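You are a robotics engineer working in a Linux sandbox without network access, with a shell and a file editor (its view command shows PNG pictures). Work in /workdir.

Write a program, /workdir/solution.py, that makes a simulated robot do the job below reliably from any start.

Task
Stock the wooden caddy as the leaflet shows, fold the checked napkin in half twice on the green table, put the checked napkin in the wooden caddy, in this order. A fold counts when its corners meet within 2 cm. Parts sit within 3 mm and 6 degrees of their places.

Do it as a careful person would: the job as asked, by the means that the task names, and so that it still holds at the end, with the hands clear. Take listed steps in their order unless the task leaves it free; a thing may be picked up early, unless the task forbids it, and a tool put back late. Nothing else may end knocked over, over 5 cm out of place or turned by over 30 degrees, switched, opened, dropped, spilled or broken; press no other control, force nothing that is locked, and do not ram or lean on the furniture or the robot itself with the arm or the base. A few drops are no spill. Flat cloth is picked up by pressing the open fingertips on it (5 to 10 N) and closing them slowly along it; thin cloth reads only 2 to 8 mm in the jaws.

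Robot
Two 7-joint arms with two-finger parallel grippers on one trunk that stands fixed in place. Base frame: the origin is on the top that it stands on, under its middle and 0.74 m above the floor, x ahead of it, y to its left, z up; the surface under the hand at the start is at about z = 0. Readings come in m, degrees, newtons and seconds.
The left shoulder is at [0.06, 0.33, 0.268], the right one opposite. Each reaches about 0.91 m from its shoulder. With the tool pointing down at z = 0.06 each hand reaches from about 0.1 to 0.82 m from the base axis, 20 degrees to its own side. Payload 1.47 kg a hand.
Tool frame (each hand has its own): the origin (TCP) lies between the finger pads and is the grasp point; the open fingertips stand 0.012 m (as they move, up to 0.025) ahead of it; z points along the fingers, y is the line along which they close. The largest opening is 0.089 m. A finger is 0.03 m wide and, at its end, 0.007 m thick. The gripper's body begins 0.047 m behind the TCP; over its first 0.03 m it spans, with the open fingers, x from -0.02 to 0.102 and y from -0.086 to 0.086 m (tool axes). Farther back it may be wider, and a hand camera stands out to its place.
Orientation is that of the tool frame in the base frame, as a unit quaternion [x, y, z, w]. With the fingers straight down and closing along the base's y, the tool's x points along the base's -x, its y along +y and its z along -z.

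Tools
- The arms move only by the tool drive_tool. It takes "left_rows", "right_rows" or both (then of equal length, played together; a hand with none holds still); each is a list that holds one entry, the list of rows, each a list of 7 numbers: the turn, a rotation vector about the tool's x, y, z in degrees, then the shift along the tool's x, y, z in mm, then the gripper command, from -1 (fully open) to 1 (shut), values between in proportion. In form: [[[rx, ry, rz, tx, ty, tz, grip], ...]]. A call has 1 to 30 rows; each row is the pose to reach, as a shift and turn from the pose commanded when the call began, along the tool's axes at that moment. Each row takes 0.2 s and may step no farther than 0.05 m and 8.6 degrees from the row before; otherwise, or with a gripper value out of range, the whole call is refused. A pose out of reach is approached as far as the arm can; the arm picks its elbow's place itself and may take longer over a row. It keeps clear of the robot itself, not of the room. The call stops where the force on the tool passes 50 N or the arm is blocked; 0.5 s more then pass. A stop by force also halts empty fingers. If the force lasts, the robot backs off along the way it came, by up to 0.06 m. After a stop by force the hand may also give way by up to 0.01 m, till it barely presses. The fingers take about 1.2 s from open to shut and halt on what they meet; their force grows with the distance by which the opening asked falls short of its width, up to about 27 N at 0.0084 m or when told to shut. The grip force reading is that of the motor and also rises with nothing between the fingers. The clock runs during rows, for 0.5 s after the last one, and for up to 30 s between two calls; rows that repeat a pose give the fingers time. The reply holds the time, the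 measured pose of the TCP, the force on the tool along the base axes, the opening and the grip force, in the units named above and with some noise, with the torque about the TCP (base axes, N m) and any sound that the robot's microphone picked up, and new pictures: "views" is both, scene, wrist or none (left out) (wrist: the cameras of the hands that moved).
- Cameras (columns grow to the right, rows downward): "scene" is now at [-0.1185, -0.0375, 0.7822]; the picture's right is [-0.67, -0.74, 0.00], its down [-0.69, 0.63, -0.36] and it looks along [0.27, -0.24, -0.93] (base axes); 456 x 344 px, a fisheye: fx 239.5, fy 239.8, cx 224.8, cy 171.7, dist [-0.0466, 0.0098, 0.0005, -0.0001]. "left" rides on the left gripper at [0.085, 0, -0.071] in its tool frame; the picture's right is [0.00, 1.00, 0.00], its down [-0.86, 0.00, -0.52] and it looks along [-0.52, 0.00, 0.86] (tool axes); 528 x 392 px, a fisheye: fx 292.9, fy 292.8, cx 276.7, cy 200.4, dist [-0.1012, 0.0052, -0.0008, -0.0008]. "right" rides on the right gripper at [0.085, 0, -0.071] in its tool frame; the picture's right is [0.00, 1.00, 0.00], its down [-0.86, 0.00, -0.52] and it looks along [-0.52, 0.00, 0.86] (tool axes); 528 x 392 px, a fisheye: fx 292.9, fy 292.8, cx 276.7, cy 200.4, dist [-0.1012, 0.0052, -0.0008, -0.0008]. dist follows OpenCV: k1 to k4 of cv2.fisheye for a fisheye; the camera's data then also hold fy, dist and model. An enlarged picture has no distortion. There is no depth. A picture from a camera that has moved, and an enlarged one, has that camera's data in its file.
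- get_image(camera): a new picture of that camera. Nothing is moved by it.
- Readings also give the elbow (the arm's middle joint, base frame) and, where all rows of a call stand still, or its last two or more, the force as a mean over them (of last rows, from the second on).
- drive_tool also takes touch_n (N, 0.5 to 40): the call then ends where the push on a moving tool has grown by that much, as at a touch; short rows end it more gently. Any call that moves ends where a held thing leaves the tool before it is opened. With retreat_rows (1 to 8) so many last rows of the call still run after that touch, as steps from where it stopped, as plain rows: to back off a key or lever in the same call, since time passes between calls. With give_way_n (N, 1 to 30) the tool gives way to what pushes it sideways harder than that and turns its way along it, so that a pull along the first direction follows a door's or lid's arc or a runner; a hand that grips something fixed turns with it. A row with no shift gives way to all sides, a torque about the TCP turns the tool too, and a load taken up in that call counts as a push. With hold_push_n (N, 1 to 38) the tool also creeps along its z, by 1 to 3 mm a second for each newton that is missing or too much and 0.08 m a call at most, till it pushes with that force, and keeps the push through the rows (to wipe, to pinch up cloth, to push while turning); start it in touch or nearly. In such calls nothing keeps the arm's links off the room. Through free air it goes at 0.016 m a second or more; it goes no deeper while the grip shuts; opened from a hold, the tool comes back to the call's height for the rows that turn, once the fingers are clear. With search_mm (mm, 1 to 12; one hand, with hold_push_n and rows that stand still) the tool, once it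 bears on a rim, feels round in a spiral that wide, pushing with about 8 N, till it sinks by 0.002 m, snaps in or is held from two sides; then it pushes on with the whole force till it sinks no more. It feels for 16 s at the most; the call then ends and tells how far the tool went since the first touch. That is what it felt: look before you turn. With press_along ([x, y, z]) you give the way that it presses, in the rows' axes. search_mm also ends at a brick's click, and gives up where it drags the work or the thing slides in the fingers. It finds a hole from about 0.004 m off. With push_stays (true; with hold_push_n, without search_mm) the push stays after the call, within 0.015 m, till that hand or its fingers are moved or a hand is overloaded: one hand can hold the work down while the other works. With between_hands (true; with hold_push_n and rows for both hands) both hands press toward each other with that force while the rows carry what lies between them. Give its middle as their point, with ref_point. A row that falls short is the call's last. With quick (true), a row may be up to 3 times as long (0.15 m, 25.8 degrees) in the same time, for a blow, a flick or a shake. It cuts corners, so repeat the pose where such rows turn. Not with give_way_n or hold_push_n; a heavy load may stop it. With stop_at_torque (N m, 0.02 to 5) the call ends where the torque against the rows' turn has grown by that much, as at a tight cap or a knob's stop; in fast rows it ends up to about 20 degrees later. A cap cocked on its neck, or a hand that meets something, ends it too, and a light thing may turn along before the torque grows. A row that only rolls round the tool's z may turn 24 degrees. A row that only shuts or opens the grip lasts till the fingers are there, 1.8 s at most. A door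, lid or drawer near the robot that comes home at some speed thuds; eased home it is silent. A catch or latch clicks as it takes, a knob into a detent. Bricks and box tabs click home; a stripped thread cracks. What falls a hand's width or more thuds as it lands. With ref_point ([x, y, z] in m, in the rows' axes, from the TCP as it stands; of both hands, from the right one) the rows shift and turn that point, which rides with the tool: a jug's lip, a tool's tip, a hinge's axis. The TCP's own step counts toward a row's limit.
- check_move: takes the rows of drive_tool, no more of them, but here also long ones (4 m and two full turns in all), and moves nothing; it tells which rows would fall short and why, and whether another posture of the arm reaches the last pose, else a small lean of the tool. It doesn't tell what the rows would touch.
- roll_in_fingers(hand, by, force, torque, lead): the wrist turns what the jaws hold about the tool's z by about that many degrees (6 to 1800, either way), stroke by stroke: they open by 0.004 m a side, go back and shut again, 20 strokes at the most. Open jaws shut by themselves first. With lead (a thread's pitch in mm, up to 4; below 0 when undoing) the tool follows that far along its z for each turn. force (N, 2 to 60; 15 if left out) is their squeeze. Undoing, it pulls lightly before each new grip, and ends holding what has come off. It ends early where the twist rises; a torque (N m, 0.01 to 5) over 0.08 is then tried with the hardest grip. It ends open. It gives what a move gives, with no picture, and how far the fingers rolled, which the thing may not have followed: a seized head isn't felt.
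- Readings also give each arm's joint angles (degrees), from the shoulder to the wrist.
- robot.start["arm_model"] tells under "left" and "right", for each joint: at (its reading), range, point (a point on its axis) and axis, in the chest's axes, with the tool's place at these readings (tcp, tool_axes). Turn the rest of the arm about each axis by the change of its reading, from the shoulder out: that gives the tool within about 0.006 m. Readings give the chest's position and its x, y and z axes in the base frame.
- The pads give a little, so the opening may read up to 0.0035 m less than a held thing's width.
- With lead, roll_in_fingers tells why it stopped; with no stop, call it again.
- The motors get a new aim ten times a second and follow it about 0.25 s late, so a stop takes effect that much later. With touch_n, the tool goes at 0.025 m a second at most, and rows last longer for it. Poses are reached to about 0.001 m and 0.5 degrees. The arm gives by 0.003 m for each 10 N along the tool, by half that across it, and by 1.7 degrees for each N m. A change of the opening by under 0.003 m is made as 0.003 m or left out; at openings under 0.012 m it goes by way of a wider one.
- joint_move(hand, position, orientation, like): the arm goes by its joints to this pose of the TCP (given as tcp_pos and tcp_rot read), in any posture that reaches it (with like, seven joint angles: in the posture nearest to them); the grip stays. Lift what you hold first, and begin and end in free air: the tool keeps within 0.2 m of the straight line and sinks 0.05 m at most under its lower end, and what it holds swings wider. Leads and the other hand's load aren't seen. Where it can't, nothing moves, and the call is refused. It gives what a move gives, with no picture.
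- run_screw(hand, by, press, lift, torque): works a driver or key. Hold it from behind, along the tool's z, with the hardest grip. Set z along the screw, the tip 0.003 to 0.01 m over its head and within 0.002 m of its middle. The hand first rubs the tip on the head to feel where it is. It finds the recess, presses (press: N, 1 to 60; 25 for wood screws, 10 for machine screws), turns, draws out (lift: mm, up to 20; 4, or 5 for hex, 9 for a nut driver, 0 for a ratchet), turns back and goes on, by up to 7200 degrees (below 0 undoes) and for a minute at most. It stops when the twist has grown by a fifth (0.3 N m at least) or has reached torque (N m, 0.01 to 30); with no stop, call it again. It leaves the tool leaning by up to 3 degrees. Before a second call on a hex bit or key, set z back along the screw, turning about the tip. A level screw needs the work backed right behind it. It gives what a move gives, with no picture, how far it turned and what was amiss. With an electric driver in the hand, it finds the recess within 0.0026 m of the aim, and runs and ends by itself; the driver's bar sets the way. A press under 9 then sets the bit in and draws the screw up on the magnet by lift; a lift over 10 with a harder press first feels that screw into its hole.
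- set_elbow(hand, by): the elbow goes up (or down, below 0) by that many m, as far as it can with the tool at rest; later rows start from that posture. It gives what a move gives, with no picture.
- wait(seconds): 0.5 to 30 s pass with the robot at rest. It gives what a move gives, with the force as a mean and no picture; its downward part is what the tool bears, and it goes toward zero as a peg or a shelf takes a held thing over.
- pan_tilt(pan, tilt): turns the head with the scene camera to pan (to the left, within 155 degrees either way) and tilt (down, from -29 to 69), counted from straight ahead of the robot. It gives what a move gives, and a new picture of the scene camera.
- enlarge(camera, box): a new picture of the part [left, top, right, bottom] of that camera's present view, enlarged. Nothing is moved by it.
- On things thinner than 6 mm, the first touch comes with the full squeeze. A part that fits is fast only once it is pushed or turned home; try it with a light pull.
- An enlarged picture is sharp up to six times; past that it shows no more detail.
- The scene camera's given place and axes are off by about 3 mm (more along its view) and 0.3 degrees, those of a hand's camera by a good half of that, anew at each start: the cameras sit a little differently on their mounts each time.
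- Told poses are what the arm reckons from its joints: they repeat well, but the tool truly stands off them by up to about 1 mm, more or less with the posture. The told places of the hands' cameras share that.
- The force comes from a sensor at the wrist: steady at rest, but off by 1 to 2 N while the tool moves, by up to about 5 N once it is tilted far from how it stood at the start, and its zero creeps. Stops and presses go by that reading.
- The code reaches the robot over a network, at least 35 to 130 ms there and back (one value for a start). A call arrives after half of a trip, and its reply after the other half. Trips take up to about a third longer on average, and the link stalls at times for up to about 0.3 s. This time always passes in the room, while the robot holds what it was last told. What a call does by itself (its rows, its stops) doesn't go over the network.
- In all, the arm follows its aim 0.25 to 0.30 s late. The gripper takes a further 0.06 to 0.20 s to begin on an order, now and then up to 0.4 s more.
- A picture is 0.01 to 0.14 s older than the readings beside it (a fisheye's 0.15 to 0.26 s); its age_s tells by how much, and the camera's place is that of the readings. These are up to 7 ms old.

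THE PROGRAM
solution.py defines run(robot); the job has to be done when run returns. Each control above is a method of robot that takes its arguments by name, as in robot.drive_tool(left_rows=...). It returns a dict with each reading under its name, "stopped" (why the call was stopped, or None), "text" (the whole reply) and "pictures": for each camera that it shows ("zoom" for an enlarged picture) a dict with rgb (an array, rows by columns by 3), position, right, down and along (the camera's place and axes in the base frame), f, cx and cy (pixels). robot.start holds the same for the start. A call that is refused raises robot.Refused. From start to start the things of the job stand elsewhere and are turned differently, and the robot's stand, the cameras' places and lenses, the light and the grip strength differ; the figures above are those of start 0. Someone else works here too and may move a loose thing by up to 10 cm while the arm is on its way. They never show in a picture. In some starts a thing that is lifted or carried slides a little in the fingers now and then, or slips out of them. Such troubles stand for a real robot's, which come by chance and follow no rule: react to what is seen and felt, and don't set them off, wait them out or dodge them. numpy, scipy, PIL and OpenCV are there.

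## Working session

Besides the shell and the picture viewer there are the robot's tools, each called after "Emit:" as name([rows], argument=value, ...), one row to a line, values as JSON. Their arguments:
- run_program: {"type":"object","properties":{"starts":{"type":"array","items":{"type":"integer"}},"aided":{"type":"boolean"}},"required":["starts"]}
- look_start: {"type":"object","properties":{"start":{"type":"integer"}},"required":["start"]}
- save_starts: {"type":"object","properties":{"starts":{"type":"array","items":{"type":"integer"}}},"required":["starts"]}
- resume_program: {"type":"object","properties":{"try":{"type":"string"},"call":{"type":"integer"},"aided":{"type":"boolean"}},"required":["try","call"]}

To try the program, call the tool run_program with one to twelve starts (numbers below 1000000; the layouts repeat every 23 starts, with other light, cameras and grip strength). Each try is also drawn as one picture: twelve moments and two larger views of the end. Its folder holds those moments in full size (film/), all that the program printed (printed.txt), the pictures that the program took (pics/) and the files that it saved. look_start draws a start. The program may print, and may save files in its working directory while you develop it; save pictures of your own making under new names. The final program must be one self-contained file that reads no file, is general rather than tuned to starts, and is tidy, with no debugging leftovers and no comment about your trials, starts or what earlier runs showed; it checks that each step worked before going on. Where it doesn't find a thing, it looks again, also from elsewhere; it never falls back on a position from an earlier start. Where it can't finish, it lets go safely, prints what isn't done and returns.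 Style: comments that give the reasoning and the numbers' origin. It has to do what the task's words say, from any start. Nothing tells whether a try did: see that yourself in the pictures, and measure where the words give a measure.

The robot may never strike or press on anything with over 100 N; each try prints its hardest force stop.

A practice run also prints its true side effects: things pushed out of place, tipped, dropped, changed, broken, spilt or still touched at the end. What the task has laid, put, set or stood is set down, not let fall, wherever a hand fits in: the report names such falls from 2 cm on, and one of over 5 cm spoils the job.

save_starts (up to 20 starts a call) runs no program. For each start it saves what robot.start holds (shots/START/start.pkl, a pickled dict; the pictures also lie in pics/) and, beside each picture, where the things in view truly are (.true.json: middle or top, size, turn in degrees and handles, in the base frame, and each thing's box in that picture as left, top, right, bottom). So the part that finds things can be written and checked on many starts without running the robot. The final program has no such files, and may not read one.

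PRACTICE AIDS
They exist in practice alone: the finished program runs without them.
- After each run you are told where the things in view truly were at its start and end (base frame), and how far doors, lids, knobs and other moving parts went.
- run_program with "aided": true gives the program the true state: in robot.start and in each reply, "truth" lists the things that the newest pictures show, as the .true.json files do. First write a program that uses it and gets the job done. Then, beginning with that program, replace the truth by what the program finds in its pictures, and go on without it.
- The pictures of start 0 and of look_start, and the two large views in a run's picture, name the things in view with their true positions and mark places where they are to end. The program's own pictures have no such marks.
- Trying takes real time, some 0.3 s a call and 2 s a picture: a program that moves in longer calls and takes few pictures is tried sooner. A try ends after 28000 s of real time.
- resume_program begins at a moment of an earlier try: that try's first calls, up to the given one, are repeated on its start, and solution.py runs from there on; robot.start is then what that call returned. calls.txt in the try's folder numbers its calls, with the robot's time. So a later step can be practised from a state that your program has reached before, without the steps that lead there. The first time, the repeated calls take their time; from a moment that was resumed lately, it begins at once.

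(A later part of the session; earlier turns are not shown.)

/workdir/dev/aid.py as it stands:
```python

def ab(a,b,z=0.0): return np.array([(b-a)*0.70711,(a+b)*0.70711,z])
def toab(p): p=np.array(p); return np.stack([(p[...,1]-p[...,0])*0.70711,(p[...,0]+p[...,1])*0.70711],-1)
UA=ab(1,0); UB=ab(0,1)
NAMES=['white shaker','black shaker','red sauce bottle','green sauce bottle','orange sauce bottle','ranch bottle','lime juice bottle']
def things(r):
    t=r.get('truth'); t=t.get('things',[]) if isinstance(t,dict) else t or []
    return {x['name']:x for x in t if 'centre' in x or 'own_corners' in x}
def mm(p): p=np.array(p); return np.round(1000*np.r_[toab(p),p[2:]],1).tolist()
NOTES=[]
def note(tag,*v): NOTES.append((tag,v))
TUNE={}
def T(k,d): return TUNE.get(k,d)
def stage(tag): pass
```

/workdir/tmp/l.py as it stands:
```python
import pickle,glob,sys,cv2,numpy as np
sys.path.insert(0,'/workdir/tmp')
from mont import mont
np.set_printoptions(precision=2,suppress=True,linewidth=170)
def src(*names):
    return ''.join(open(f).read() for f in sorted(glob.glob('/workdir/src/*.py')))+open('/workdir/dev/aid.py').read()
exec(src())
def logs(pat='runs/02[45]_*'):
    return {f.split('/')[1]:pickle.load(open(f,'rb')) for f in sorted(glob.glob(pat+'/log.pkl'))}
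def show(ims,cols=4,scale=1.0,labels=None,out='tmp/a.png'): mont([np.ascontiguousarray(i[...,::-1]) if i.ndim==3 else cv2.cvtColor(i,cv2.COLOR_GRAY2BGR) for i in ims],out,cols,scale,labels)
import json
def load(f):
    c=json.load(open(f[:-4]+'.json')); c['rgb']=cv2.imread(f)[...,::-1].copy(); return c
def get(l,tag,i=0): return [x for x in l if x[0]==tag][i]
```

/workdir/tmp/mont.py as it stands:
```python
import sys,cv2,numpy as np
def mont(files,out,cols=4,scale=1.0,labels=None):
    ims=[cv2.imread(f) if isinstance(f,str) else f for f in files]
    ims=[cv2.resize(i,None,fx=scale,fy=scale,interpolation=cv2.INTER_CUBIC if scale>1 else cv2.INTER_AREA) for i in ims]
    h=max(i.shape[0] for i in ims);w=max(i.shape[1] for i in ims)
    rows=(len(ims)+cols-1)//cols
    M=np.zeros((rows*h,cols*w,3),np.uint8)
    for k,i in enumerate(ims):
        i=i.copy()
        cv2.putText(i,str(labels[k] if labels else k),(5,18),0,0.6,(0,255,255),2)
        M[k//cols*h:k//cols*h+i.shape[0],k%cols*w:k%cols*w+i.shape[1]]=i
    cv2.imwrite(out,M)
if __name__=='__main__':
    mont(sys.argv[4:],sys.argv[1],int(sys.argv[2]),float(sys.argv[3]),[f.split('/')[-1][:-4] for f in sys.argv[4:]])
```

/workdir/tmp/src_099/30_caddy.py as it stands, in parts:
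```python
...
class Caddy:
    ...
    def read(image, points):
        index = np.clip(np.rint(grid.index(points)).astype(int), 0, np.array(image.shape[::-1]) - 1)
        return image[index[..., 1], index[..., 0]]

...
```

Emit:
run_program(starts=[116,117,118,119,120,121,122,123,124,125,126,127], aided=false)

```text
start 116: the program ran to its end; ended at 467 s after 269 calls; force stops 0; side effects: none; picture: runs/100_start116/film.png
truly, at the start (base frame, m): white shaker middle [0.717, -0.297, 0.048], turned 135.0 degrees; black shaker middle [0.674, -0.419, 0.048], turned 135.0 degrees; red sauce bottle middle [0.552, -0.462, 0.055], turned 135.0 degrees; green sauce bottle middle [0.729, -0.364, 0.055], turned 135.0 degrees; orange sauce bottle middle [0.607, -0.407, 0.055], turned 135.0 degrees; ranch bottle middle [0.662, -0.352, 0.055], turned 135.0 degrees; lime juice bottle middle [0.619, -0.474, 0.055], turned 135.0 degrees; checked napkin middle [0.194, 0.027, 0.014], its own corners [[0.247, 0.031, 0.001], [0.231, -0.055, 0.004], [0.12, -0.092, 0.001], [0.168, 0.155, 0.001]], 35% lying open; green table top [0.214, -0.26, 0.0], turned 135.0 degrees; wooden caddy top [0.508, -0.227, 0.006], turned 135.0 degrees; table caddy leaflet middle [0.346, -0.633, 0.133], turned 123.0 degrees; wooden caddy middle [0.486, -0.249, 0.015], turned 135.0 degrees; bottle board middle [0.654, -0.399, 0.004], turned 135.0 degrees
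truly, at the end (base frame, m): white shaker middle [0.475, -0.427, 0.048], turned 135.0 degrees; black shaker middle [0.446, -0.399, 0.048], turned 135.0 degrees; red sauce bottle middle [0.419, -0.371, 0.055], turned 137.0 degrees; green sauce bottle middle [0.39, -0.341, 0.055], turned 134.0 degrees; orange sauce bottle middle [0.362, -0.314, 0.055], turned 135.0 degrees; ranch bottle middle [0.335, -0.284, 0.055], turned 135.0 degrees; lime juice bottle middle [0.306, -0.257, 0.055], turned 135.0 degrees; checked napkin middle [0.497, -0.228, 0.01], its own corners [[0.389, -0.221, 0.008], [0.389, -0.215, 0.007], [0.385, -0.22, 0.007], [0.387, -0.225, 0.008]], 24% lying open; green table top [0.214, -0.26, 0.0], turned 135.0 degrees; wooden caddy top [0.505, -0.229, 0.006], turned 135.0 degrees; wooden caddy middle [0.483, -0.251, 0.015], turned 135.0 degrees; bottle board middle [0.654, -0.399, 0.004], turned 135.0 degrees; soup bowl middle [0.368, 0.679, 0.194], turned -135.0 degrees; table caddy leaflet middle [0.346, -0.633, 0.133], turned 123.0 degrees
Done: the caddy is stocked, and the napkin lies in it, folded twice.

start 117: the program ran to its end; ended at 413 s after 261 calls; force stops 0; side effects: none; picture: runs/100_start117/film.png
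truly, at the start (base frame, m): white shaker middle [0.717, -0.297, 0.048], turned 135.0 degrees; black shaker middle [0.674, -0.419, 0.048], turned 135.0 degrees; red sauce bottle middle [0.552, -0.462, 0.055], turned 135.0 degrees; green sauce bottle middle [0.729, -0.364, 0.055], turned 135.0 degrees; orange sauce bottle middle [0.607, -0.407, 0.055], turned 135.0 degrees; ranch bottle middle [0.662, -0.352, 0.055], turned 135.0 degrees; lime juice bottle middle [0.619, -0.474, 0.055], turned 135.0 degrees; checked napkin middle [0.194, 0.027, 0.014], its own corners [[0.247, 0.031, 0.001], [0.231, -0.055, 0.004], [0.12, -0.092, 0.001], [0.168, 0.155, 0.001]], 35% lying open; green table top [0.214, -0.26, 0.0], turned 135.0 degrees; wooden caddy top [0.508, -0.227, 0.006], turned 135.0 degrees; table caddy leaflet middle [0.264, -0.628, 0.133], turned 122.0 degrees; wooden caddy middle [0.486, -0.249, 0.015], turned 135.0 degrees; bottle board middle [0.654, -0.399, 0.004], turned 135.0 degrees
truly, at the end (base frame, m): white shaker middle [0.48, -0.425, 0.048], turned 135.0 degrees; black shaker middle [0.451, -0.397, 0.048], turned 135.0 degrees; red sauce bottle middle [0.422, -0.369, 0.055], turned 135.0 degrees; green sauce bottle middle [0.395, -0.34, 0.055], turned 134.0 degrees; orange sauce bottle middle [0.367, -0.313, 0.055], turned 135.0 degrees; ranch bottle middle [0.338, -0.284, 0.055], turned 135.0 degrees; lime juice bottle middle [0.31, -0.255, 0.055], turned 134.0 degrees; checked napkin middle [0.499, -0.228, 0.01], its own corners [[0.389, -0.224, 0.008], [0.39, -0.218, 0.008], [0.385, -0.223, 0.007], [0.389, -0.226, 0.009]], 25% lying open; green table top [0.214, -0.26, 0.0], turned 135.0 degrees; wooden caddy top [0.508, -0.227,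 0.006], turned 135.0 degrees; wooden caddy middle [0.486, -0.249, 0.015], turned 135.0 degrees; bottle board middle [0.654, -0.399, 0.004], turned 135.0 degrees; soup bowl middle [0.368, 0.679, 0.194], turned -135.0 degrees
Done: the caddy is stocked, and the napkin lies in it, folded twice.

start 118: the program ran to its end; ended at 452 s after 271 calls; force stops 0; side effects: none; picture: runs/100_start118/film.png
truly, at the start (base frame, m): white shaker middle [0.717, -0.297, 0.048], turned 135.0 degrees; black shaker middle [0.674, -0.419, 0.048], turned 135.0 degrees; red sauce bottle middle [0.552, -0.462, 0.055], turned 135.0 degrees; green sauce bottle middle [0.729, -0.364, 0.055], turned 135.0 degrees; orange sauce bottle middle [0.607, -0.407, 0.055], turned 135.0 degrees; ranch bottle middle [0.662, -0.352, 0.055], turned 135.0 degrees; lime juice bottle middle [0.619, -0.474, 0.055], turned 135.0 degrees; checked napkin middle [0.194, 0.027, 0.014], its own corners [[0.247, 0.031, 0.001], [0.231, -0.056, 0.004], [0.12, -0.092, 0.001], [0.168, 0.155, 0.001]], 35% lying open; green table top [0.214, -0.26, 0.0], turned 135.0 degrees; wooden caddy top [0.508, -0.227, 0.006], turned 135.0 degrees; table caddy leaflet middle [0.335, -0.607, 0.133], turned 139.0 degrees; wooden caddy middle [0.486, -0.249, 0.015], turned 135.0 degrees
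truly, at the end (base frame, m): white shaker middle [0.477, -0.425, 0.048], turned 136.0 degrees; black shaker middle [0.448, -0.398, 0.048], turned 136.0 degrees; red sauce bottle middle [0.419, -0.37, 0.055], turned 135.0 degrees; green sauce bottle middle [0.392, -0.341, 0.055], turned 142.0 degrees; orange sauce bottle middle [0.363, -0.313, 0.055], turned 138.0 degrees; ranch bottle middle [0.334, -0.285, 0.055], turned 135.0 degrees; lime juice bottle middle [0.306, -0.256, 0.055], turned 136.0 degrees; checked napkin middle [0.492, -0.226, 0.01], its own corners [[0.382, -0.218, 0.008], [0.384, -0.214, 0.008], [0.379, -0.217, 0.007], [0.383, -0.219, 0.009]], 25% lying open; green table top [0.214, -0.26, 0.0], turned 135.0 degrees; wooden caddy top [0.505, -0.227, 0.006], turned 135.0 degrees; wooden caddy middle [0.483, -0.249, 0.015], turned 135.0 degrees; bottle board middle [0.654, -0.399, 0.004], turned 135.0 degrees; table caddy leaflet middle [0.335, -0.607, 0.133], turned 139.0 degrees; soup bowl middle [0.368, 0.679, 0.194], turned -135.0 degrees
Done: the caddy is stocked, and the napkin lies in it, folded twice.

start 119: the program ran to its end; ended at 391 s after 252 calls; force stops 0; side effects: none; picture: runs/100_start119/film.png
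truly, at the start (base frame, m): white shaker middle [0.717, -0.297, 0.048], turned 135.0 degrees; black shaker middle [0.674, -0.419, 0.048], turned 135.0 degrees; red sauce bottle middle [0.552, -0.462, 0.055], turned 135.0 degrees; green sauce bottle middle [0.729, -0.364, 0.055], turned 135.0 degrees; orange sauce bottle middle [0.607, -0.407, 0.055], turned 135.0 degrees; ranch bottle middle [0.662, -0.352, 0.055], turned 135.0 degrees; lime juice bottle middle [0.619, -0.474, 0.055], turned 135.0 degrees; checked napkin middle [0.194, 0.027, 0.014], its own corners [[0.247, 0.031, 0.001], [0.231, -0.055, 0.004], [0.12, -0.092, 0.001], [0.168, 0.155, 0.001]], 35% lying open; green table top [0.214, -0.26, 0.0], turned 135.0 degrees; wooden caddy top [0.508, -0.227, 0.006], turned 135.0 degrees; table caddy leaflet middle [0.186, -0.633, 0.133], turned 132.0 degrees; wooden caddy middle [0.486, -0.249, 0.015], turned 135.0 degrees; bottle board middle [0.654, -0.399, 0.004], turned 135.0 degrees
truly, at the end (base frame, m): white shaker middle [0.479, -0.425, 0.048], turned 128.0 degrees; black shaker middle [0.451, -0.397, 0.048], turned 130.0 degrees; red sauce bottle middle [0.422, -0.369, 0.055], turned 136.0 degrees; green sauce bottle middle [0.394, -0.34, 0.055], turned 135.0 degrees; orange sauce bottle middle [0.366, -0.312, 0.055], turned 136.0 degrees; ranch bottle middle [0.337, -0.284, 0.055], turned 135.0 degrees; lime juice bottle middle [0.31, -0.256, 0.055], turned 135.0 degrees; checked napkin middle [0.5, -0.227, 0.01], its own corners [[0.389, -0.217, 0.008], [0.391, -0.209, 0.008], [0.387, -0.212, 0.007], [0.389, -0.219, 0.009]], 25% lying open; green table top [0.214, -0.26, 0.0], turned 135.0 degrees; wooden caddy top [0.508, -0.227,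 0.006], turned 135.0 degrees; wooden caddy middle [0.486, -0.249, 0.015], turned 135.0 degrees; bottle board middle [0.654, -0.399, 0.004], turned 135.0 degrees; soup bowl middle [0.368, 0.679, 0.194], turned -135.0 degrees
Done: the caddy is stocked, and the napkin lies in it, folded twice.

start 120: the program ran to its end; ended at 448 s after 278 calls; force stops 0; side effects: none; picture: runs/100_start120/film.png
truly, at the start (base frame, m): white shaker middle [0.717, -0.297, 0.048], turned 135.0 degrees; black shaker middle [0.674, -0.419, 0.048], turned 135.0 degrees; red sauce bottle middle [0.552, -0.462, 0.055], turned 135.0 degrees; green sauce bottle middle [0.729, -0.364, 0.055], turned 135.0 degrees; orange sauce bottle middle [0.607, -0.407, 0.055], turned 135.0 degrees; ranch bottle middle [0.662, -0.352, 0.055], turned 135.0 degrees; lime juice bottle middle [0.619, -0.474, 0.055], turned 135.0 degrees; checked napkin middle [0.194, 0.027, 0.014], its own corners [[0.247, 0.031, 0.001], [0.231, -0.056, 0.004], [0.12, -0.092, 0.001], [0.168, 0.155, 0.001]], 35% lying open; green table top [0.214, -0.26, 0.0], turned 135.0 degrees; wooden caddy top [0.508, -0.227, 0.006], turned 135.0 degrees; wooden caddy middle [0.486, -0.249, 0.015], turned 135.0 degrees; table caddy leaflet middle [0.249, -0.62, 0.133], turned 119.0 degrees; bottle board middle [0.654, -0.4, 0.004], turned 135.0 degrees
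truly, at the end (base frame, m): white shaker middle [0.479, -0.425, 0.048], turned 135.0 degrees; black shaker middle [0.45, -0.397, 0.048], turned 135.0 degrees; red sauce bottle middle [0.423, -0.37, 0.055], turned 129.0 degrees; green sauce bottle middle [0.395, -0.341, 0.055], turned 141.0 degrees; orange sauce bottle middle [0.366, -0.313, 0.055], turned 136.0 degrees; ranch bottle middle [0.338, -0.284, 0.055], turned 136.0 degrees; lime juice bottle middle [0.31, -0.256, 0.055], turned 135.0 degrees; checked napkin middle [0.303, 0.069, 0.002], its own corners [[0.134, 0.132, 0.009], [0.363, -0.102, 0.001], [0.372, -0.105, 0.001], [0.141, 0.123, 0.005]], 52% lying open; green table top [0.214, -0.26, 0.0], turned 135.0 degrees; wooden caddy top [0.508, -0.227, 0.006], turned 135.0 degrees; wooden caddy middle [0.486, -0.249, 0.015], turned 135.0 degrees; soup bowl middle [0.368, 0.679, 0.194], turned -135.0 degrees; table caddy leaflet middle [0.249, -0.62, 0.133], turned 119.0 degrees; bottle board middle [0.654, -0.399, 0.004], turned 135.0 degrees
I have to stop: I can't pinch both layers at the end of the strip. Not done: folding the napkin, putting the napkin in the caddy.

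start 121: the program ran to its end; ended at 434 s after 262 calls; force stops 0; side effects: none; picture: runs/100_start121/film.png
truly, at the start (base frame, m): white shaker middle [0.717, -0.297, 0.048], turned 135.0 degrees; black shaker middle [0.674, -0.419, 0.048], turned 135.0 degrees; red sauce bottle middle [0.552, -0.462, 0.055], turned 135.0 degrees; green sauce bottle middle [0.729, -0.364, 0.055], turned 135.0 degrees; orange sauce bottle middle [0.607, -0.407, 0.055], turned 135.0 degrees; ranch bottle middle [0.662, -0.352, 0.055], turned 135.0 degrees; lime juice bottle middle [0.619, -0.474, 0.055], turned 135.0 degrees; checked napkin middle [0.194, 0.027, 0.014], its own corners [[0.247, 0.031, 0.001], [0.231, -0.056, 0.004], [0.12, -0.092, 0.001], [0.168, 0.155, 0.001]], 35% lying open; green table top [0.214, -0.26, 0.0], turned 135.0 degrees; wooden caddy top [0.508, -0.227, 0.006], turned 135.0 degrees; table caddy leaflet middle [0.313, -0.635, 0.133], turned 128.0 degrees; wooden caddy middle [0.486, -0.249, 0.015], turned 135.0 degrees
truly, at the end (base frame, m): white shaker middle [0.478, -0.427, 0.048], turned 136.0 degrees; black shaker middle [0.45, -0.399, 0.048], turned 136.0 degrees; red sauce bottle middle [0.421, -0.371, 0.055], turned 135.0 degrees; green sauce bottle middle [0.393, -0.342, 0.055], turned 141.0 degrees; orange sauce bottle middle [0.365, -0.315, 0.055], turned 138.0 degrees; ranch bottle middle [0.336, -0.286, 0.055], turned 130.0 degrees; lime juice bottle middle [0.308, -0.259, 0.055], turned 135.0 degrees; checked napkin middle [0.496, -0.228, 0.01], its own corners [[0.387, -0.222, 0.008], [0.389, -0.216, 0.008], [0.382, -0.219, 0.007], [0.387, -0.223, 0.009]], 24% lying open; green table top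 [0.214, -0.26, 0.0], turned 135.0 degrees; wooden caddy top [0.507, -0.229, 0.006], turned 135.0 degrees; wooden caddy middle [0.485, -0.251, 0.015], turned 135.0 degrees; bottle board middle [0.654, -0.399, 0.004], turned 135.0 degrees; soup bowl middle [0.368, 0.679, 0.194], turned -135.0 degrees
Done: the caddy is stocked, and the napkin lies in it, folded twice.

start 122: the program ran to its end; ended at 488 s after 288 calls; force stops 0; side effects: none; picture: runs/100_start122/film.png
truly, at the start (base frame, m): white shaker middle [0.717, -0.297, 0.048], turned 135.0 degrees; black shaker middle [0.674, -0.419, 0.048], turned 135.0 degrees; red sauce bottle middle [0.552, -0.462, 0.055], turned 135.0 degrees; green sauce bottle middle [0.729, -0.364, 0.055], turned 135.0 degrees; orange sauce bottle middle [0.607, -0.407, 0.055], turned 135.0 degrees; ranch bottle middle [0.662, -0.352, 0.055], turned 135.0 degrees; lime juice bottle middle [0.619, -0.474, 0.055], turned 135.0 degrees; checked napkin middle [0.194, 0.027, 0.014], its own corners [[0.247, 0.031, 0.001], [0.231, -0.055, 0.004], [0.12, -0.092, 0.001], [0.168, 0.155, 0.001]], 35% lying open; green table top [0.214, -0.26, 0.0], turned 135.0 degrees; wooden caddy top [0.508, -0.227, 0.006], turned 135.0 degrees; table caddy leaflet middle [0.298, -0.668, 0.133], turned 149.0 degrees; wooden caddy middle [0.486, -0.249, 0.015], turned 135.0 degrees
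truly, at the end (base frame, m): white shaker middle [0.476, -0.426, 0.048], turned 137.0 degrees; black shaker middle [0.447, -0.398, 0.048], turned 135.0 degrees; red sauce bottle middle [0.419, -0.369, 0.055], turned 135.0 degrees; green sauce bottle middle [0.39, -0.341, 0.055], turned 136.0 degrees; orange sauce bottle middle [0.363, -0.312, 0.055], turned 138.0 degrees; ranch bottle middle [0.334, -0.284, 0.055], turned 135.0 degrees; lime juice bottle middle [0.306, -0.255, 0.055], turned 135.0 degrees; checked napkin middle [0.499, -0.224, 0.011], its own corners [[0.392, -0.211, 0.008], [0.392, -0.205, 0.007], [0.387, -0.212, 0.007], [0.392, -0.21, 0.009]], 24% lying open; green table top [0.214, -0.26, 0.0], turned 135.0 degrees; wooden caddy top [0.505, -0.228, 0.006], turned 135.0 degrees; wooden caddy middle [0.483, -0.249, 0.015], turned 135.0 degrees; bottle board middle [0.654, -0.399, 0.004], turned 135.0 degrees; soup bowl middle [0.368, 0.679, 0.194], turned -135.0 degrees
Done: the caddy is stocked, and the napkin lies in it, folded twice.

start 123: the program ran to its end; ended at 561 s after 359 calls; force stops 0; side effects: none; picture: runs/100_start123/film.png
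truly, at the start (base frame, m): white shaker middle [0.717, -0.297, 0.048], turned 135.0 degrees; black shaker middle [0.674, -0.419, 0.048], turned 135.0 degrees; red sauce bottle middle [0.552, -0.462, 0.055], turned 135.0 degrees; green sauce bottle middle [0.729, -0.364, 0.055], turned 135.0 degrees; orange sauce bottle middle [0.607, -0.407, 0.055], turned 135.0 degrees; ranch bottle middle [0.662, -0.352, 0.055], turned 135.0 degrees; lime juice bottle middle [0.619, -0.474, 0.055], turned 135.0 degrees; checked napkin middle [0.194, 0.027, 0.014], its own corners [[0.247, 0.031, 0.001], [0.231, -0.055, 0.004], [0.12, -0.092, 0.001], [0.168, 0.155, 0.001]], 35% lying open; green table top [0.214, -0.26, 0.0], turned 135.0 degrees; wooden caddy top [0.508, -0.227, 0.006], turned 135.0 degrees; wooden caddy middle [0.486, -0.249, 0.015], turned 135.0 degrees; table caddy leaflet middle [0.309, -0.598, 0.133], turned 115.0 degrees; bottle board middle [0.654, -0.399, 0.004], turned 135.0 degrees
truly, at the end (base frame, m): white shaker middle [0.48, -0.425, 0.048], turned 135.0 degrees; black shaker middle [0.451, -0.397, 0.048], turned 135.0 degrees; red sauce bottle middle [0.422, -0.369, 0.055], turned 135.0 degrees; green sauce bottle middle [0.395, -0.341, 0.055], turned 135.0 degrees; orange sauce bottle middle [0.367, -0.312, 0.055], turned 135.0 degrees; ranch bottle middle [0.339, -0.284, 0.055], turned 135.0 degrees; lime juice bottle middle [0.309, -0.255, 0.055], turned 135.0 degrees; checked napkin middle [0.501, -0.226, 0.012], its own corners [[0.39, -0.227, 0.007], [0.401, -0.226, 0.008], [0.396, -0.227, 0.007], [0.395, -0.228, 0.009]], 23% lying open; green table top [0.214, -0.26, 0.0], turned 135.0 degrees; wooden caddy top [0.508, -0.227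, 0.006], turned 135.0 degrees; wooden caddy middle [0.486, -0.249, 0.015], turned 135.0 degrees; bottle board middle [0.654, -0.399, 0.004], turned 135.0 degrees; soup bowl middle [0.368, 0.679, 0.194], turned -135.0 degrees; table caddy leaflet middle [0.309, -0.598, 0.133], turned 115.0 degrees
Done: the caddy is stocked, and the napkin lies in it, folded twice.

start 124: the program ran to its end; ended at 414 s after 261 calls; force stops 0; side effects: none; picture: runs/100_start124/film.png
truly, at the start (base frame, m): white shaker middle [0.717, -0.297, 0.048], turned 135.0 degrees; black shaker middle [0.674, -0.419, 0.048], turned 135.0 degrees; red sauce bottle middle [0.552, -0.462, 0.055], turned 135.0 degrees; green sauce bottle middle [0.729, -0.364, 0.055], turned 135.0 degrees; orange sauce bottle middle [0.607, -0.407, 0.055], turned 135.0 degrees; ranch bottle middle [0.662, -0.352, 0.055], turned 135.0 degrees; lime juice bottle middle [0.619, -0.474, 0.055], turned 135.0 degrees; checked napkin middle [0.194, 0.027, 0.014], its own corners [[0.247, 0.031, 0.001], [0.231, -0.055, 0.004], [0.12, -0.092, 0.001], [0.168, 0.155, 0.001]], 35% lying open; green table top [0.214, -0.26, 0.0], turned 135.0 degrees; wooden caddy top [0.508, -0.227, 0.006], turned 135.0 degrees; table caddy leaflet middle [0.329, -0.606, 0.133], turned 120.0 degrees; wooden caddy middle [0.486, -0.249, 0.015], turned 135.0 degrees; bottle board middle [0.654, -0.399, 0.004], turned 135.0 degrees
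truly, at the end (base frame, m): white shaker middle [0.48, -0.425, 0.048], turned 135.0 degrees; black shaker middle [0.451, -0.397, 0.048], turned 135.0 degrees; red sauce bottle middle [0.423, -0.369, 0.055], turned 136.0 degrees; green sauce bottle middle [0.395, -0.34, 0.055], turned 135.0 degrees; orange sauce bottle middle [0.367, -0.313, 0.055], turned 135.0 degrees; ranch bottle middle [0.339, -0.284, 0.055], turned 141.0 degrees; lime juice bottle middle [0.31, -0.256, 0.055], turned 135.0 degrees; checked napkin middle [0.504, -0.223, 0.011], its own corners [[0.397, -0.203, 0.008], [0.398, -0.199, 0.007], [0.393, -0.206, 0.007], [0.397, -0.206, 0.009]], 24% lying open; green table top [0.214, -0.26, 0.0], turned 135.0 degrees; wooden caddy top [0.508, -0.227, 0.006], turned 135.0 degrees; wooden caddy middle [0.486, -0.249, 0.015], turned 135.0 degrees; bottle board middle [0.654, -0.399, 0.004], turned 135.0 degrees; table caddy leaflet middle [0.329, -0.606, 0.133], turned 120.0 degrees
Done: the caddy is stocked, and the napkin lies in it, folded twice.

start 125: the program ran to its end; ended at 692 s after 401 calls; force stops 0; side effects: none; picture: runs/100_start125/film.png
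truly, at the start (base frame, m): white shaker middle [0.717, -0.297, 0.048], turned 135.0 degrees; black shaker middle [0.674, -0.419, 0.048], turned 135.0 degrees; red sauce bottle middle [0.552, -0.462, 0.055], turned 135.0 degrees; green sauce bottle middle [0.729, -0.364, 0.055], turned 135.0 degrees; orange sauce bottle middle [0.607, -0.407, 0.055], turned 135.0 degrees; ranch bottle middle [0.662, -0.352, 0.055], turned 135.0 degrees; lime juice bottle middle [0.619, -0.474, 0.055], turned 135.0 degrees; checked napkin middle [0.194, 0.027, 0.014], its own corners [[0.247, 0.031, 0.001], [0.231, -0.055, 0.004], [0.12, -0.092, 0.001], [0.168, 0.155, 0.001]], 35% lying open; green table top [0.214, -0.26, 0.0], turned 135.0 degrees; wooden caddy top [0.508, -0.227, 0.006], turned 135.0 degrees; table caddy leaflet middle [0.297, -0.539, 0.133], turned 148.0 degrees; wooden caddy middle [0.486, -0.249, 0.015], turned 135.0 degrees; bottle board middle [0.654, -0.399, 0.004], turned 135.0 degrees
truly, at the end (base frame, m): white shaker middle [0.479, -0.425, 0.048], turned 134.0 degrees; black shaker middle [0.451, -0.397, 0.048], turned 135.0 degrees; red sauce bottle middle [0.424, -0.369, 0.055], turned 135.0 degrees; green sauce bottle middle [0.395, -0.34, 0.055], turned 135.0 degrees; orange sauce bottle middle [0.367, -0.313, 0.055], turned 135.0 degrees; ranch bottle middle [0.339, -0.284, 0.055], turned 135.0 degrees; lime juice bottle middle [0.311, -0.256, 0.055], turned 135.0 degrees; checked napkin middle [0.442, -0.014, 0.013], its own corners [[0.338, -0.026, 0.001], [0.485, -0.069, 0.023], [0.47, -0.114, 0.007], [0.349, -0.074, 0.001]], 27% lying open; green table top [0.214, -0.26, 0.0], turned 135.0 degrees; wooden caddy top [0.508, -0.227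, 0.006], turned 135.0 degrees; table caddy leaflet middle [0.289, -0.534, 0.133], turned 151.0 degrees; wooden caddy middle [0.486, -0.249, 0.015], turned 135.0 degrees; soup bowl middle [0.368, 0.679, 0.194], turned -135.0 degrees; bottle board middle [0.654, -0.399, 0.004], turned 135.0 degrees
I have to stop: the robot refuses a joint_move: it found no way there; nothing moved. Not done: folding the napkin, putting the napkin in the caddy.

start 126: the program ran to its end; ended at 404 s after 259 calls; force stops 0; side effects: none; picture: runs/100_start126/film.png
truly, at the start (base frame, m): white shaker middle [0.717, -0.297, 0.048], turned 135.0 degrees; black shaker middle [0.674, -0.419, 0.048], turned 135.0 degrees; red sauce bottle middle [0.552, -0.462, 0.055], turned 135.0 degrees; green sauce bottle middle [0.729, -0.364, 0.055], turned 135.0 degrees; orange sauce bottle middle [0.607, -0.407, 0.055], turned 135.0 degrees; ranch bottle middle [0.662, -0.352, 0.055], turned 135.0 degrees; lime juice bottle middle [0.619, -0.474, 0.055], turned 135.0 degrees; checked napkin middle [0.194, 0.027, 0.014], its own corners [[0.247, 0.031, 0.001], [0.231, -0.055, 0.004], [0.12, -0.092, 0.001], [0.168, 0.155, 0.001]], 35% lying open; green table top [0.214, -0.26, 0.0], turned 135.0 degrees; wooden caddy top [0.508, -0.227, 0.006], turned 135.0 degrees; table caddy leaflet middle [0.293, -0.552, 0.133], turned 147.0 degrees; wooden caddy middle [0.486, -0.249, 0.015], turned 135.0 degrees
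truly, at the end (base frame, m): white shaker middle [0.479, -0.426, 0.048], turned 135.0 degrees; black shaker middle [0.451, -0.397, 0.048], turned 135.0 degrees; red sauce bottle middle [0.423, -0.37, 0.055], turned 135.0 degrees; green sauce bottle middle [0.395, -0.34, 0.055], turned 135.0 degrees; orange sauce bottle middle [0.366, -0.312, 0.055], turned 135.0 degrees; ranch bottle middle [0.338, -0.285, 0.055], turned 135.0 degrees; lime juice bottle middle [0.309, -0.256, 0.055], turned 135.0 degrees; checked napkin middle [0.498, -0.227, 0.01], its own corners [[0.389, -0.223, 0.008], [0.389, -0.218, 0.008], [0.385, -0.222, 0.007], [0.386, -0.225, 0.009]], 25% lying open; green table top [0.214, -0.26, 0.0], turned 135.0 degrees; wooden caddy top [0.508, -0.227, 0.006], turned 135.0 degrees; wooden caddy middle [0.486, -0.249, 0.015], turned 135.0 degrees; bottle board middle [0.654, -0.399, 0.004], turned 135.0 degrees; table caddy leaflet middle [0.293, -0.552, 0.133], turned 147.0 degrees; soup bowl middle [0.368, 0.679, 0.194], turned -135.0 degrees
Done: the caddy is stocked, and the napkin lies in it, folded twice.

start 127: the program ran to its end; ended at 422 s after 267 calls; force stops 0; side effects: none; picture: runs/100_start127/film.png
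truly, at the start (base frame, m): white shaker middle [0.717, -0.297, 0.048], turned 135.0 degrees; black shaker middle [0.674, -0.419, 0.048], turned 135.0 degrees; red sauce bottle middle [0.552, -0.462, 0.055], turned 135.0 degrees; green sauce bottle middle [0.729, -0.364, 0.055], turned 135.0 degrees; orange sauce bottle middle [0.607, -0.407, 0.055], turned 135.0 degrees; ranch bottle middle [0.662, -0.352, 0.055], turned 135.0 degrees; lime juice bottle middle [0.619, -0.474, 0.055], turned 135.0 degrees; checked napkin middle [0.194, 0.027, 0.014], its own corners [[0.247, 0.031, 0.001], [0.231, -0.056, 0.004], [0.12, -0.092, 0.001], [0.168, 0.155, 0.001]], 35% lying open; green table top [0.214, -0.26, 0.0], turned 135.0 degrees; wooden caddy top [0.508, -0.227, 0.006], turned 135.0 degrees; table caddy leaflet middle [0.359, -0.606, 0.133], turned 116.0 degrees; wooden caddy middle [0.486, -0.249, 0.015], turned 135.0 degrees; bottle board middle [0.654, -0.4, 0.004], turned 135.0 degrees
truly, at the end (base frame, m): white shaker middle [0.477, -0.425, 0.048], turned 138.0 degrees; black shaker middle [0.448, -0.396, 0.048], turned 136.0 degrees; red sauce bottle middle [0.421, -0.368, 0.055], turned 135.0 degrees; green sauce bottle middle [0.392, -0.339, 0.055], turned 135.0 degrees; orange sauce bottle middle [0.364, -0.311, 0.055], turned 135.0 degrees; ranch bottle middle [0.336, -0.282, 0.055], turned 141.0 degrees; lime juice bottle middle [0.307, -0.254, 0.055], turned 135.0 degrees; checked napkin middle [0.496, -0.226, 0.01], its own corners [[0.388, -0.221, 0.008], [0.388, -0.213, 0.007], [0.383, -0.218, 0.007], [0.386, -0.223, 0.008]], 25% lying open; green table top [0.214, -0.26, 0.0], turned 135.0 degrees; wooden caddy top [0.506, -0.227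, 0.006], turned 135.0 degrees; wooden caddy middle [0.484, -0.248, 0.015], turned 135.0 degrees; bottle board middle [0.654, -0.4, 0.004], turned 135.0 degrees; table caddy leaflet middle [0.359, -0.606, 0.133], turned 116.0 degrees
Done: the caddy is stocked, and the napkin lies in it, folded twice.
```

```bash
cd /workdir; sed -n 195,280p runs/100_start120/calls.txt | cut -c1-150; ls runs/100_start120/pics | grep png | tail -50 | tr '\n' ' '
```

```text
195 279.4 s drive_tool
196 281.9 s drive_tool
197 287.5 s drive_tool
198 287.5 s get_image
199 287.7 s get_image
200 290.7 s drive_tool
201 292.6 s drive_tool
202 293.8 s drive_tool
203 297.3 s drive_tool
204 299.6 s joint_move
205 300.8 s drive_tool
206 300.9 s get_image
207 305.0 s joint_move
208 307.1 s drive_tool
209 307.2 s get_image
210 307.3 s get_image
211 308.9 s drive_tool
212 311.1 s drive_tool
213 321.3 s drive_tool
214 322.2 s drive_tool
215 323.2 s drive_tool
216 323.3 s get_image
217 325.3 s drive_tool
218 326.2 s drive_tool
219 327.4 s drive_tool
220 327.4 s get_image
221 327.5 s get_image
222 329.6 s drive_tool
223 331.1 s drive_tool
224 332.6 s drive_tool
225 334.8 s joint_move
226 338.9 s joint_move
227 342.0 s drive_tool
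228 344.4 s joint_move
229 345.6 s drive_tool
230 345.7 s get_image
231 349.8 s joint_move
232 351.9 s drive_tool
233 352.0 s get_image
234 352.1 s get_image
235 354.3 s drive_tool
236 355.7 s drive_tool
237 357.8 s drive_tool
238 360.8 s joint_move
239 364.9 s joint_move
240 368.9 s drive_tool
241 371.3 s joint_move
242 373.2 s drive_tool
243 373.3 s get_image
244 377.4 s joint_move
245 379.6 s drive_tool
246 379.6 s get_image
247 379.7 s get_image
248 381.9 s drive_tool
249 383.3 s drive_tool
250 385.4 s drive_tool
251 388.4 s joint_move
252 392.5 s joint_move
253 396.4 s drive_tool
254 398.8 s joint_move
255 400.8 s drive_tool
256 400.8 s get_image
257 404.9 s joint_move
258 407.2 s drive_tool
259 407.3 s get_image
260 407.4 s get_image
261 409.4 s drive_tool
262 411.0 s drive_tool
263 413.1 s drive_tool
264 416.0 s joint_move
265 420.1 s joint_move
266 424.1 s drive_tool
267 426.5 s joint_move
268 428.4 s drive_tool
269 428.5 s get_image
270 432.6 s joint_move
271 434.8 s drive_tool
272 434.8 s get_image
273 434.9 s get_image
274 436.9 s drive_tool
275 438.3 s drive_tool
276 440.4 s drive_tool
277 443.4 s joint_move
278 447.5 s joint_move
066_right.png 075_right.png 083_right.png 086_right.png 088_right.png 097_right.png 105_right.png 107_right.png 110_right.png 118_right.png 128_right.png 130_right.png 132_right.png 140_right.png 148_right.png 150_right.png 152_right.png 160_right.png 168_right.png 172_scene.png 174_scene.png 178_scene.png 180_scene.png 181_zoom.png 184_right.png 191_right.png 194_left.png 196_left.png 208_right.png 215_right.png 228_left.png 229_right.png 237_right.png 240_left.png 241_right.png 248_right.png 252_left.png 253_right.png 263_right.png 266_left.png 267_right.png 277_right.png 281_left.png 282_right.png 292_right.png 295_left.png 296_right.png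 306_right.png 309_left.png 310_right.png 
```

```bash
cd /workdir && cat > tmp/p.py <<'E'
# p.py run cols scale first last : the run's own pictures with numbers in that range
exec(open('tmp/l.py').read())
import os
r=sys.argv[1]; a,b=int(sys.argv[4]),int(sys.argv[5])
fs=[f for f in sorted(glob.glob(f'runs/{r}/pics/*.png')) if a<=int(os.path.basename(f)[:3])<=b]
ims=[cv2.resize(np.clip(cv2.imread(f)[...,::-1]*1.3,0,255).astype(np.uint8),(528,392)) for f in fs]
show(ims,int(sys.argv[2]),float(sys.argv[3]),[os.path.basename(f)[:-4] for f in fs])
E
python3 tmp/p.py 100_start120 4 0.72 228 282
```

```text
(no output)
```

View /workdir/tmp/a.png

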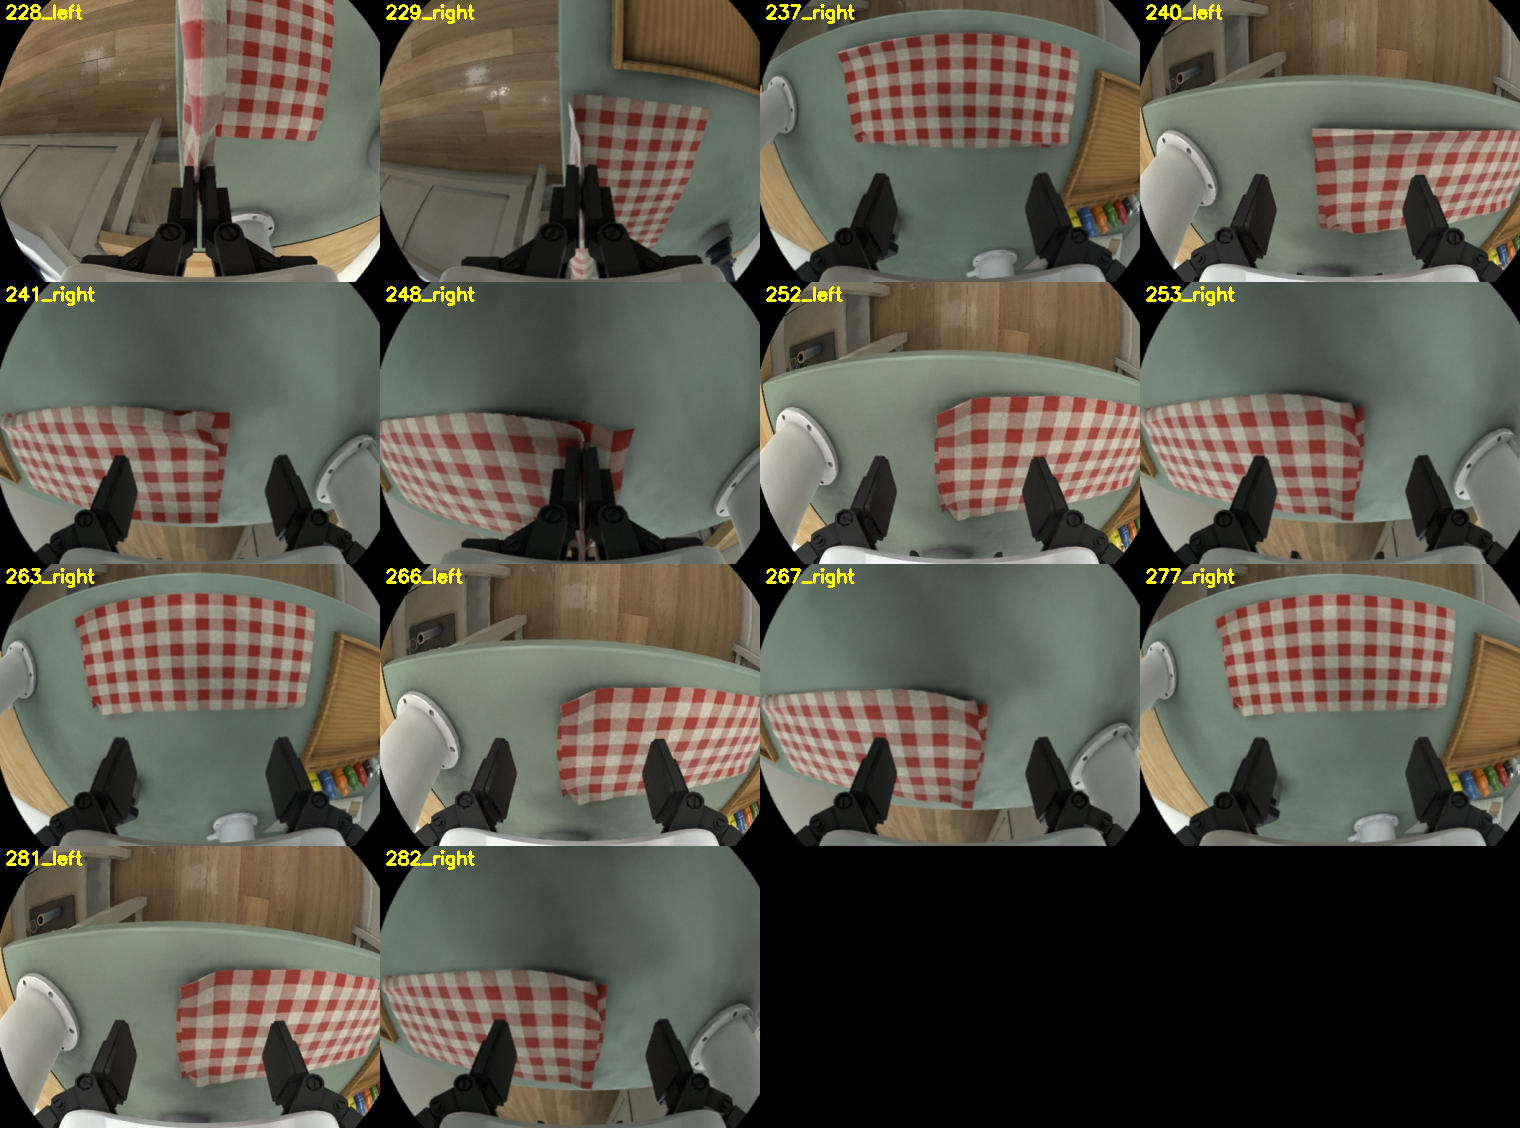

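```bash
cd /workdir && ls runs/100_start125/pics | grep png | tail -75 | tr '\n' ' '; python3 tmp/p.py 100_start125 5 0.58 180 310
```

```text
045_right.png 054_right.png 062_right.png 065_right.png 067_right.png 076_right.png 086_right.png 089_right.png 091_right.png 100_right.png 108_right.png 110_right.png 112_right.png 121_right.png 130_right.png 132_right.png 134_right.png 143_right.png 151_right.png 153_right.png 155_right.png 163_right.png 171_right.png 175_scene.png 177_scene.png 181_scene.png 183_scene.png 184_zoom.png 187_right.png 194_right.png 197_left.png 199_left.png 212_right.png 220_right.png 233_left.png 234_right.png 241_right.png 245_left.png 246_right.png 255_right.png 259_left.png 260_right.png 269_right.png 273_left.png 274_right.png 275_right.png 280_left.png 281_right.png 282_right.png 286_left.png 287_right.png 288_right.png 293_left.png 294_right.png 295_right.png 299_left.png 300_right.png 301_right.png 316_right.png 319_right.png 326_right.png 328_right.png 331_right.png 344_right.png 356_right.png 364_right.png 366_right.png 369_right.png 381_right.png 394_right.png 408_right.png 411_right.png 414_right.png 423_right.png 435_right.png 
```

View /workdir/tmp/a.png

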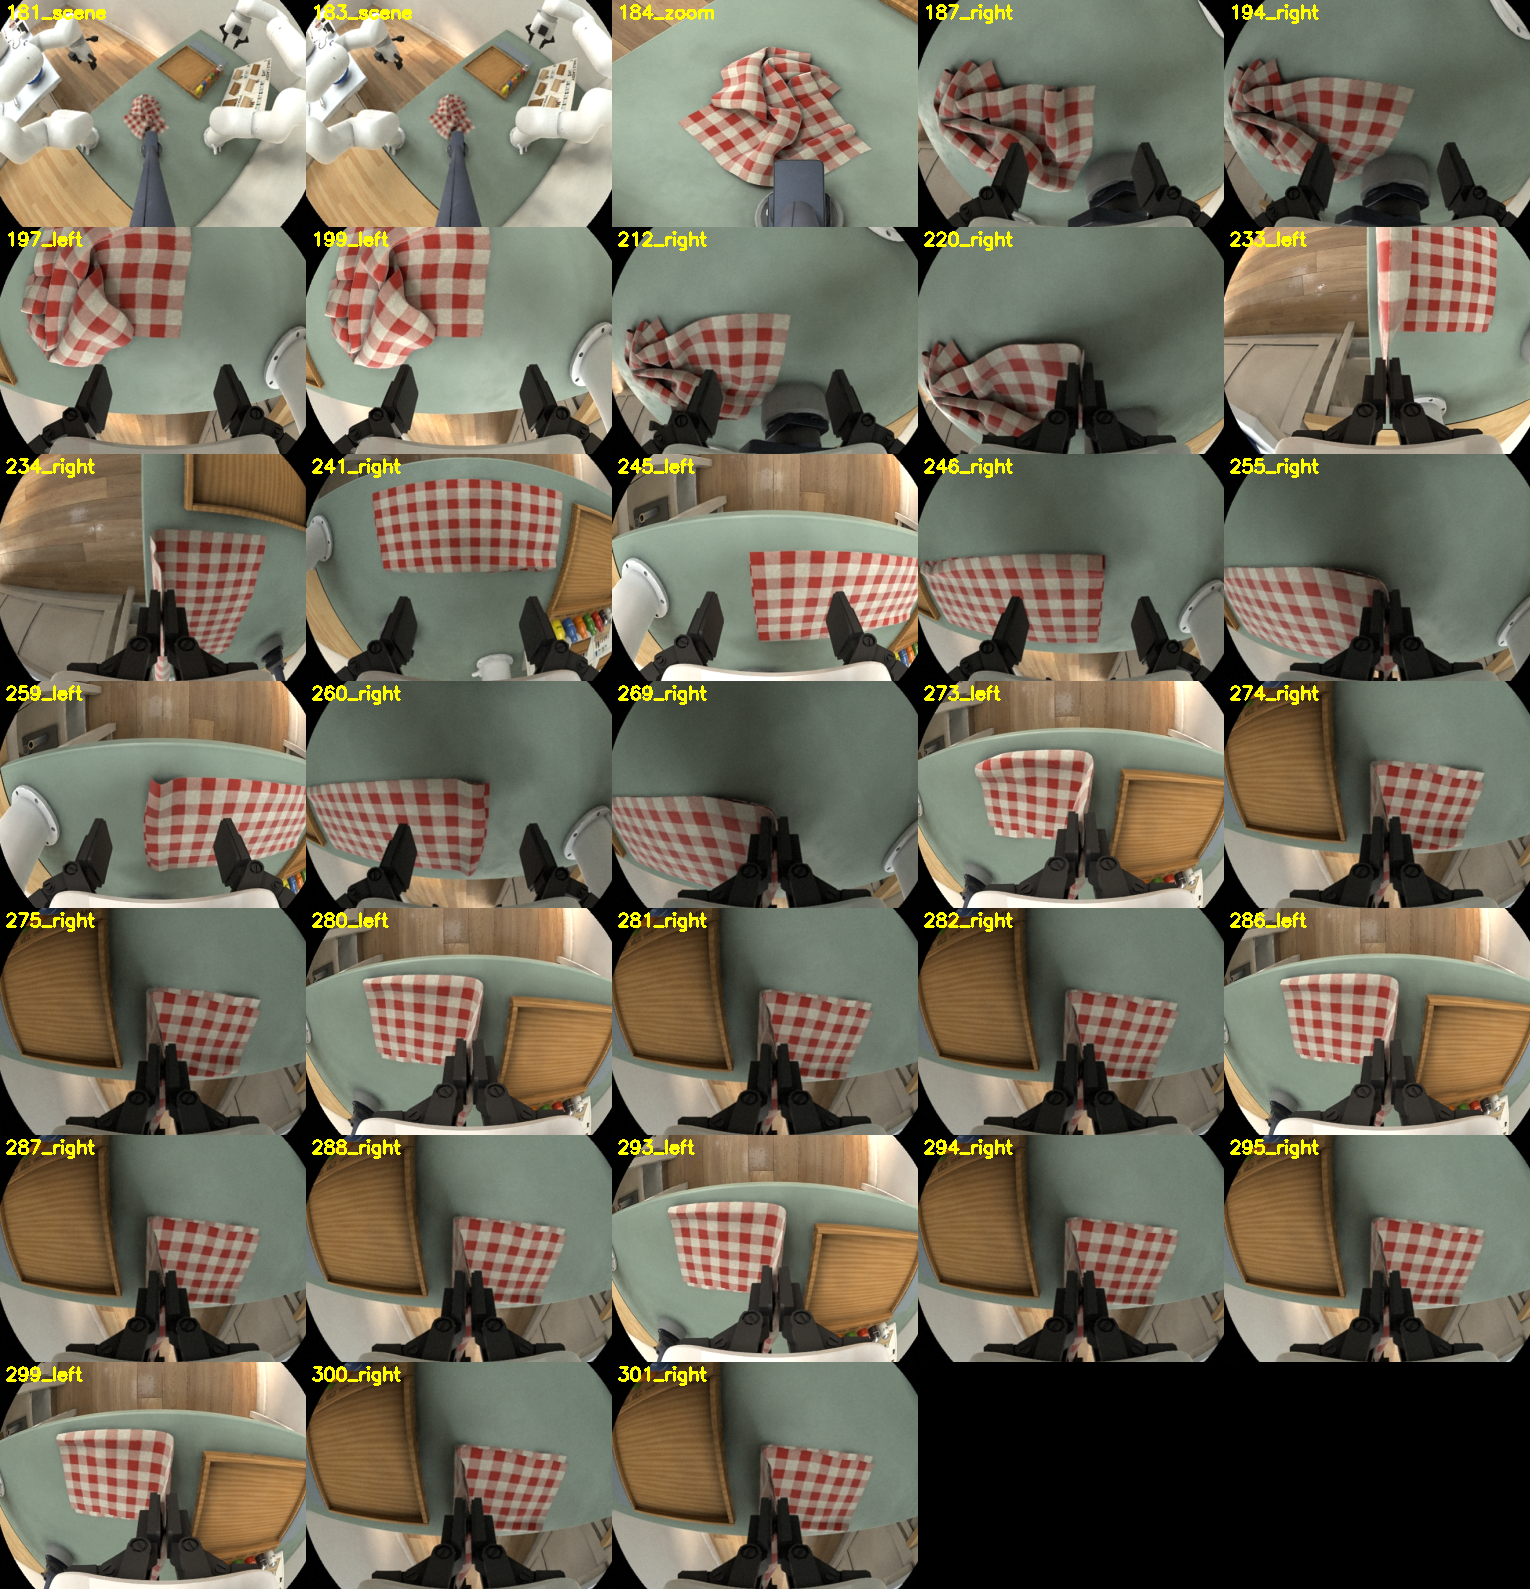

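```bash
cd /workdir && python3 tmp/p.py 100_start125 5 0.58 311 440; sed -n 262,401p runs/100_start125/calls.txt | awk '{printf "%s:%s:%s ", $1,$2,substr($4,1,2)}'
```

```text
262:435.9:ge 263:436.1:ge 264:439.0:dr 265:443.2:dr 266:445.9:dr 267:447.9:dr 268:449.8:dr 269:451.2:dr 270:452.1:dr 271:455.3:dr 272:458.4:jo 273:463.1:jo 274:466.3:dr 275:468.9:jo 276:470.9:dr 277:471.0:ge 278:473.0:dr 279:473.1:ge 280:475.2:dr 281:476.1:dr 282:478.3:jo 283:480.6:jo 284:483.4:jo 285:485.4:dr 286:485.6:ge 287:487.5:dr 288:487.7:ge 289:490.2:jo 290:492.1:dr 291:492.2:ge 292:494.6:dr 293:496.9:dr 294:498.3:dr 295:499.8:dr 296:501.2:dr 297:508.9:dr 298:509.8:dr 299:510.6:dr 300:512.7:dr 301:513.7:dr 302:515.0:dr 303:515.1:ge 304:517.5:dr 305:519.8:dr 306:521.3:dr 307:522.7:dr 308:525.8:dr 309:526.6:dr 310:527.5:dr 311:529.5:dr 312:530.6:dr 313:532.0:dr 314:532.1:ge 315:535.0:dr 316:538.4:dr 317:540.1:dr 318:541.0:jo 319:542.9:jo 320:545.1:jo 321:546.3:dr 322:546.5:ge 323:548.6:dr 324:548.7:ge 325:551.3:jo 326:553.1:dr 327:553.3:ge 328:555.7:dr 329:558.0:dr 330:559.4:dr 331:560.9:dr 332:568.5:dr 333:569.4:dr 334:570.2:dr 335:572.3:dr 336:573.4:dr 337:574.6:dr 338:574.7:ge 339:577.1:dr 340:579.4:dr 341:580.8:dr 342:582.3:dr 343:583.7:dr 344:591.4:dr 345:592.2:dr 346:593.1:dr 347:595.2:dr 348:596.2:dr 349:597.5:dr 350:597.6:ge 351:600.0:dr 352:602.3:dr 353:605.1:dr 354:606.6:dr 355:608.0:dr 356:610.0:dr 357:611.2:dr 358:612.6:dr 359:613.9:dr 360:614.7:jo 361:616.8:jo 362:619.6:jo 363:621.6:dr 364:621.7:ge 365:623.9:dr 366:624.0:ge 367:626.7:jo 368:628.6:dr 369:628.7:ge 370:630.4:dr 371:632.7:dr 372:640.3:dr 373:641.2:dr 374:642.0:dr 375:644.1:dr 376:645.1:dr 377:646.4:dr 378:646.5:ge 379:648.4:dr 380:650.6:dr 381:652.1:dr 382:653.6:dr 383:661.2:dr 384:662.1:dr 385:663.0:dr 386:665.0:dr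 387:666.0:dr 388:667.3:dr 389:667.4:ge 390:669.3:dr 391:671.6:dr 392:673.0:dr 393:674.5:dr 394:675.9:dr 395:683.6:dr 396:684.4:dr 397:686.8:dr 398:688.6:dr 399:689.5:jo 400:691.7:jo 
```

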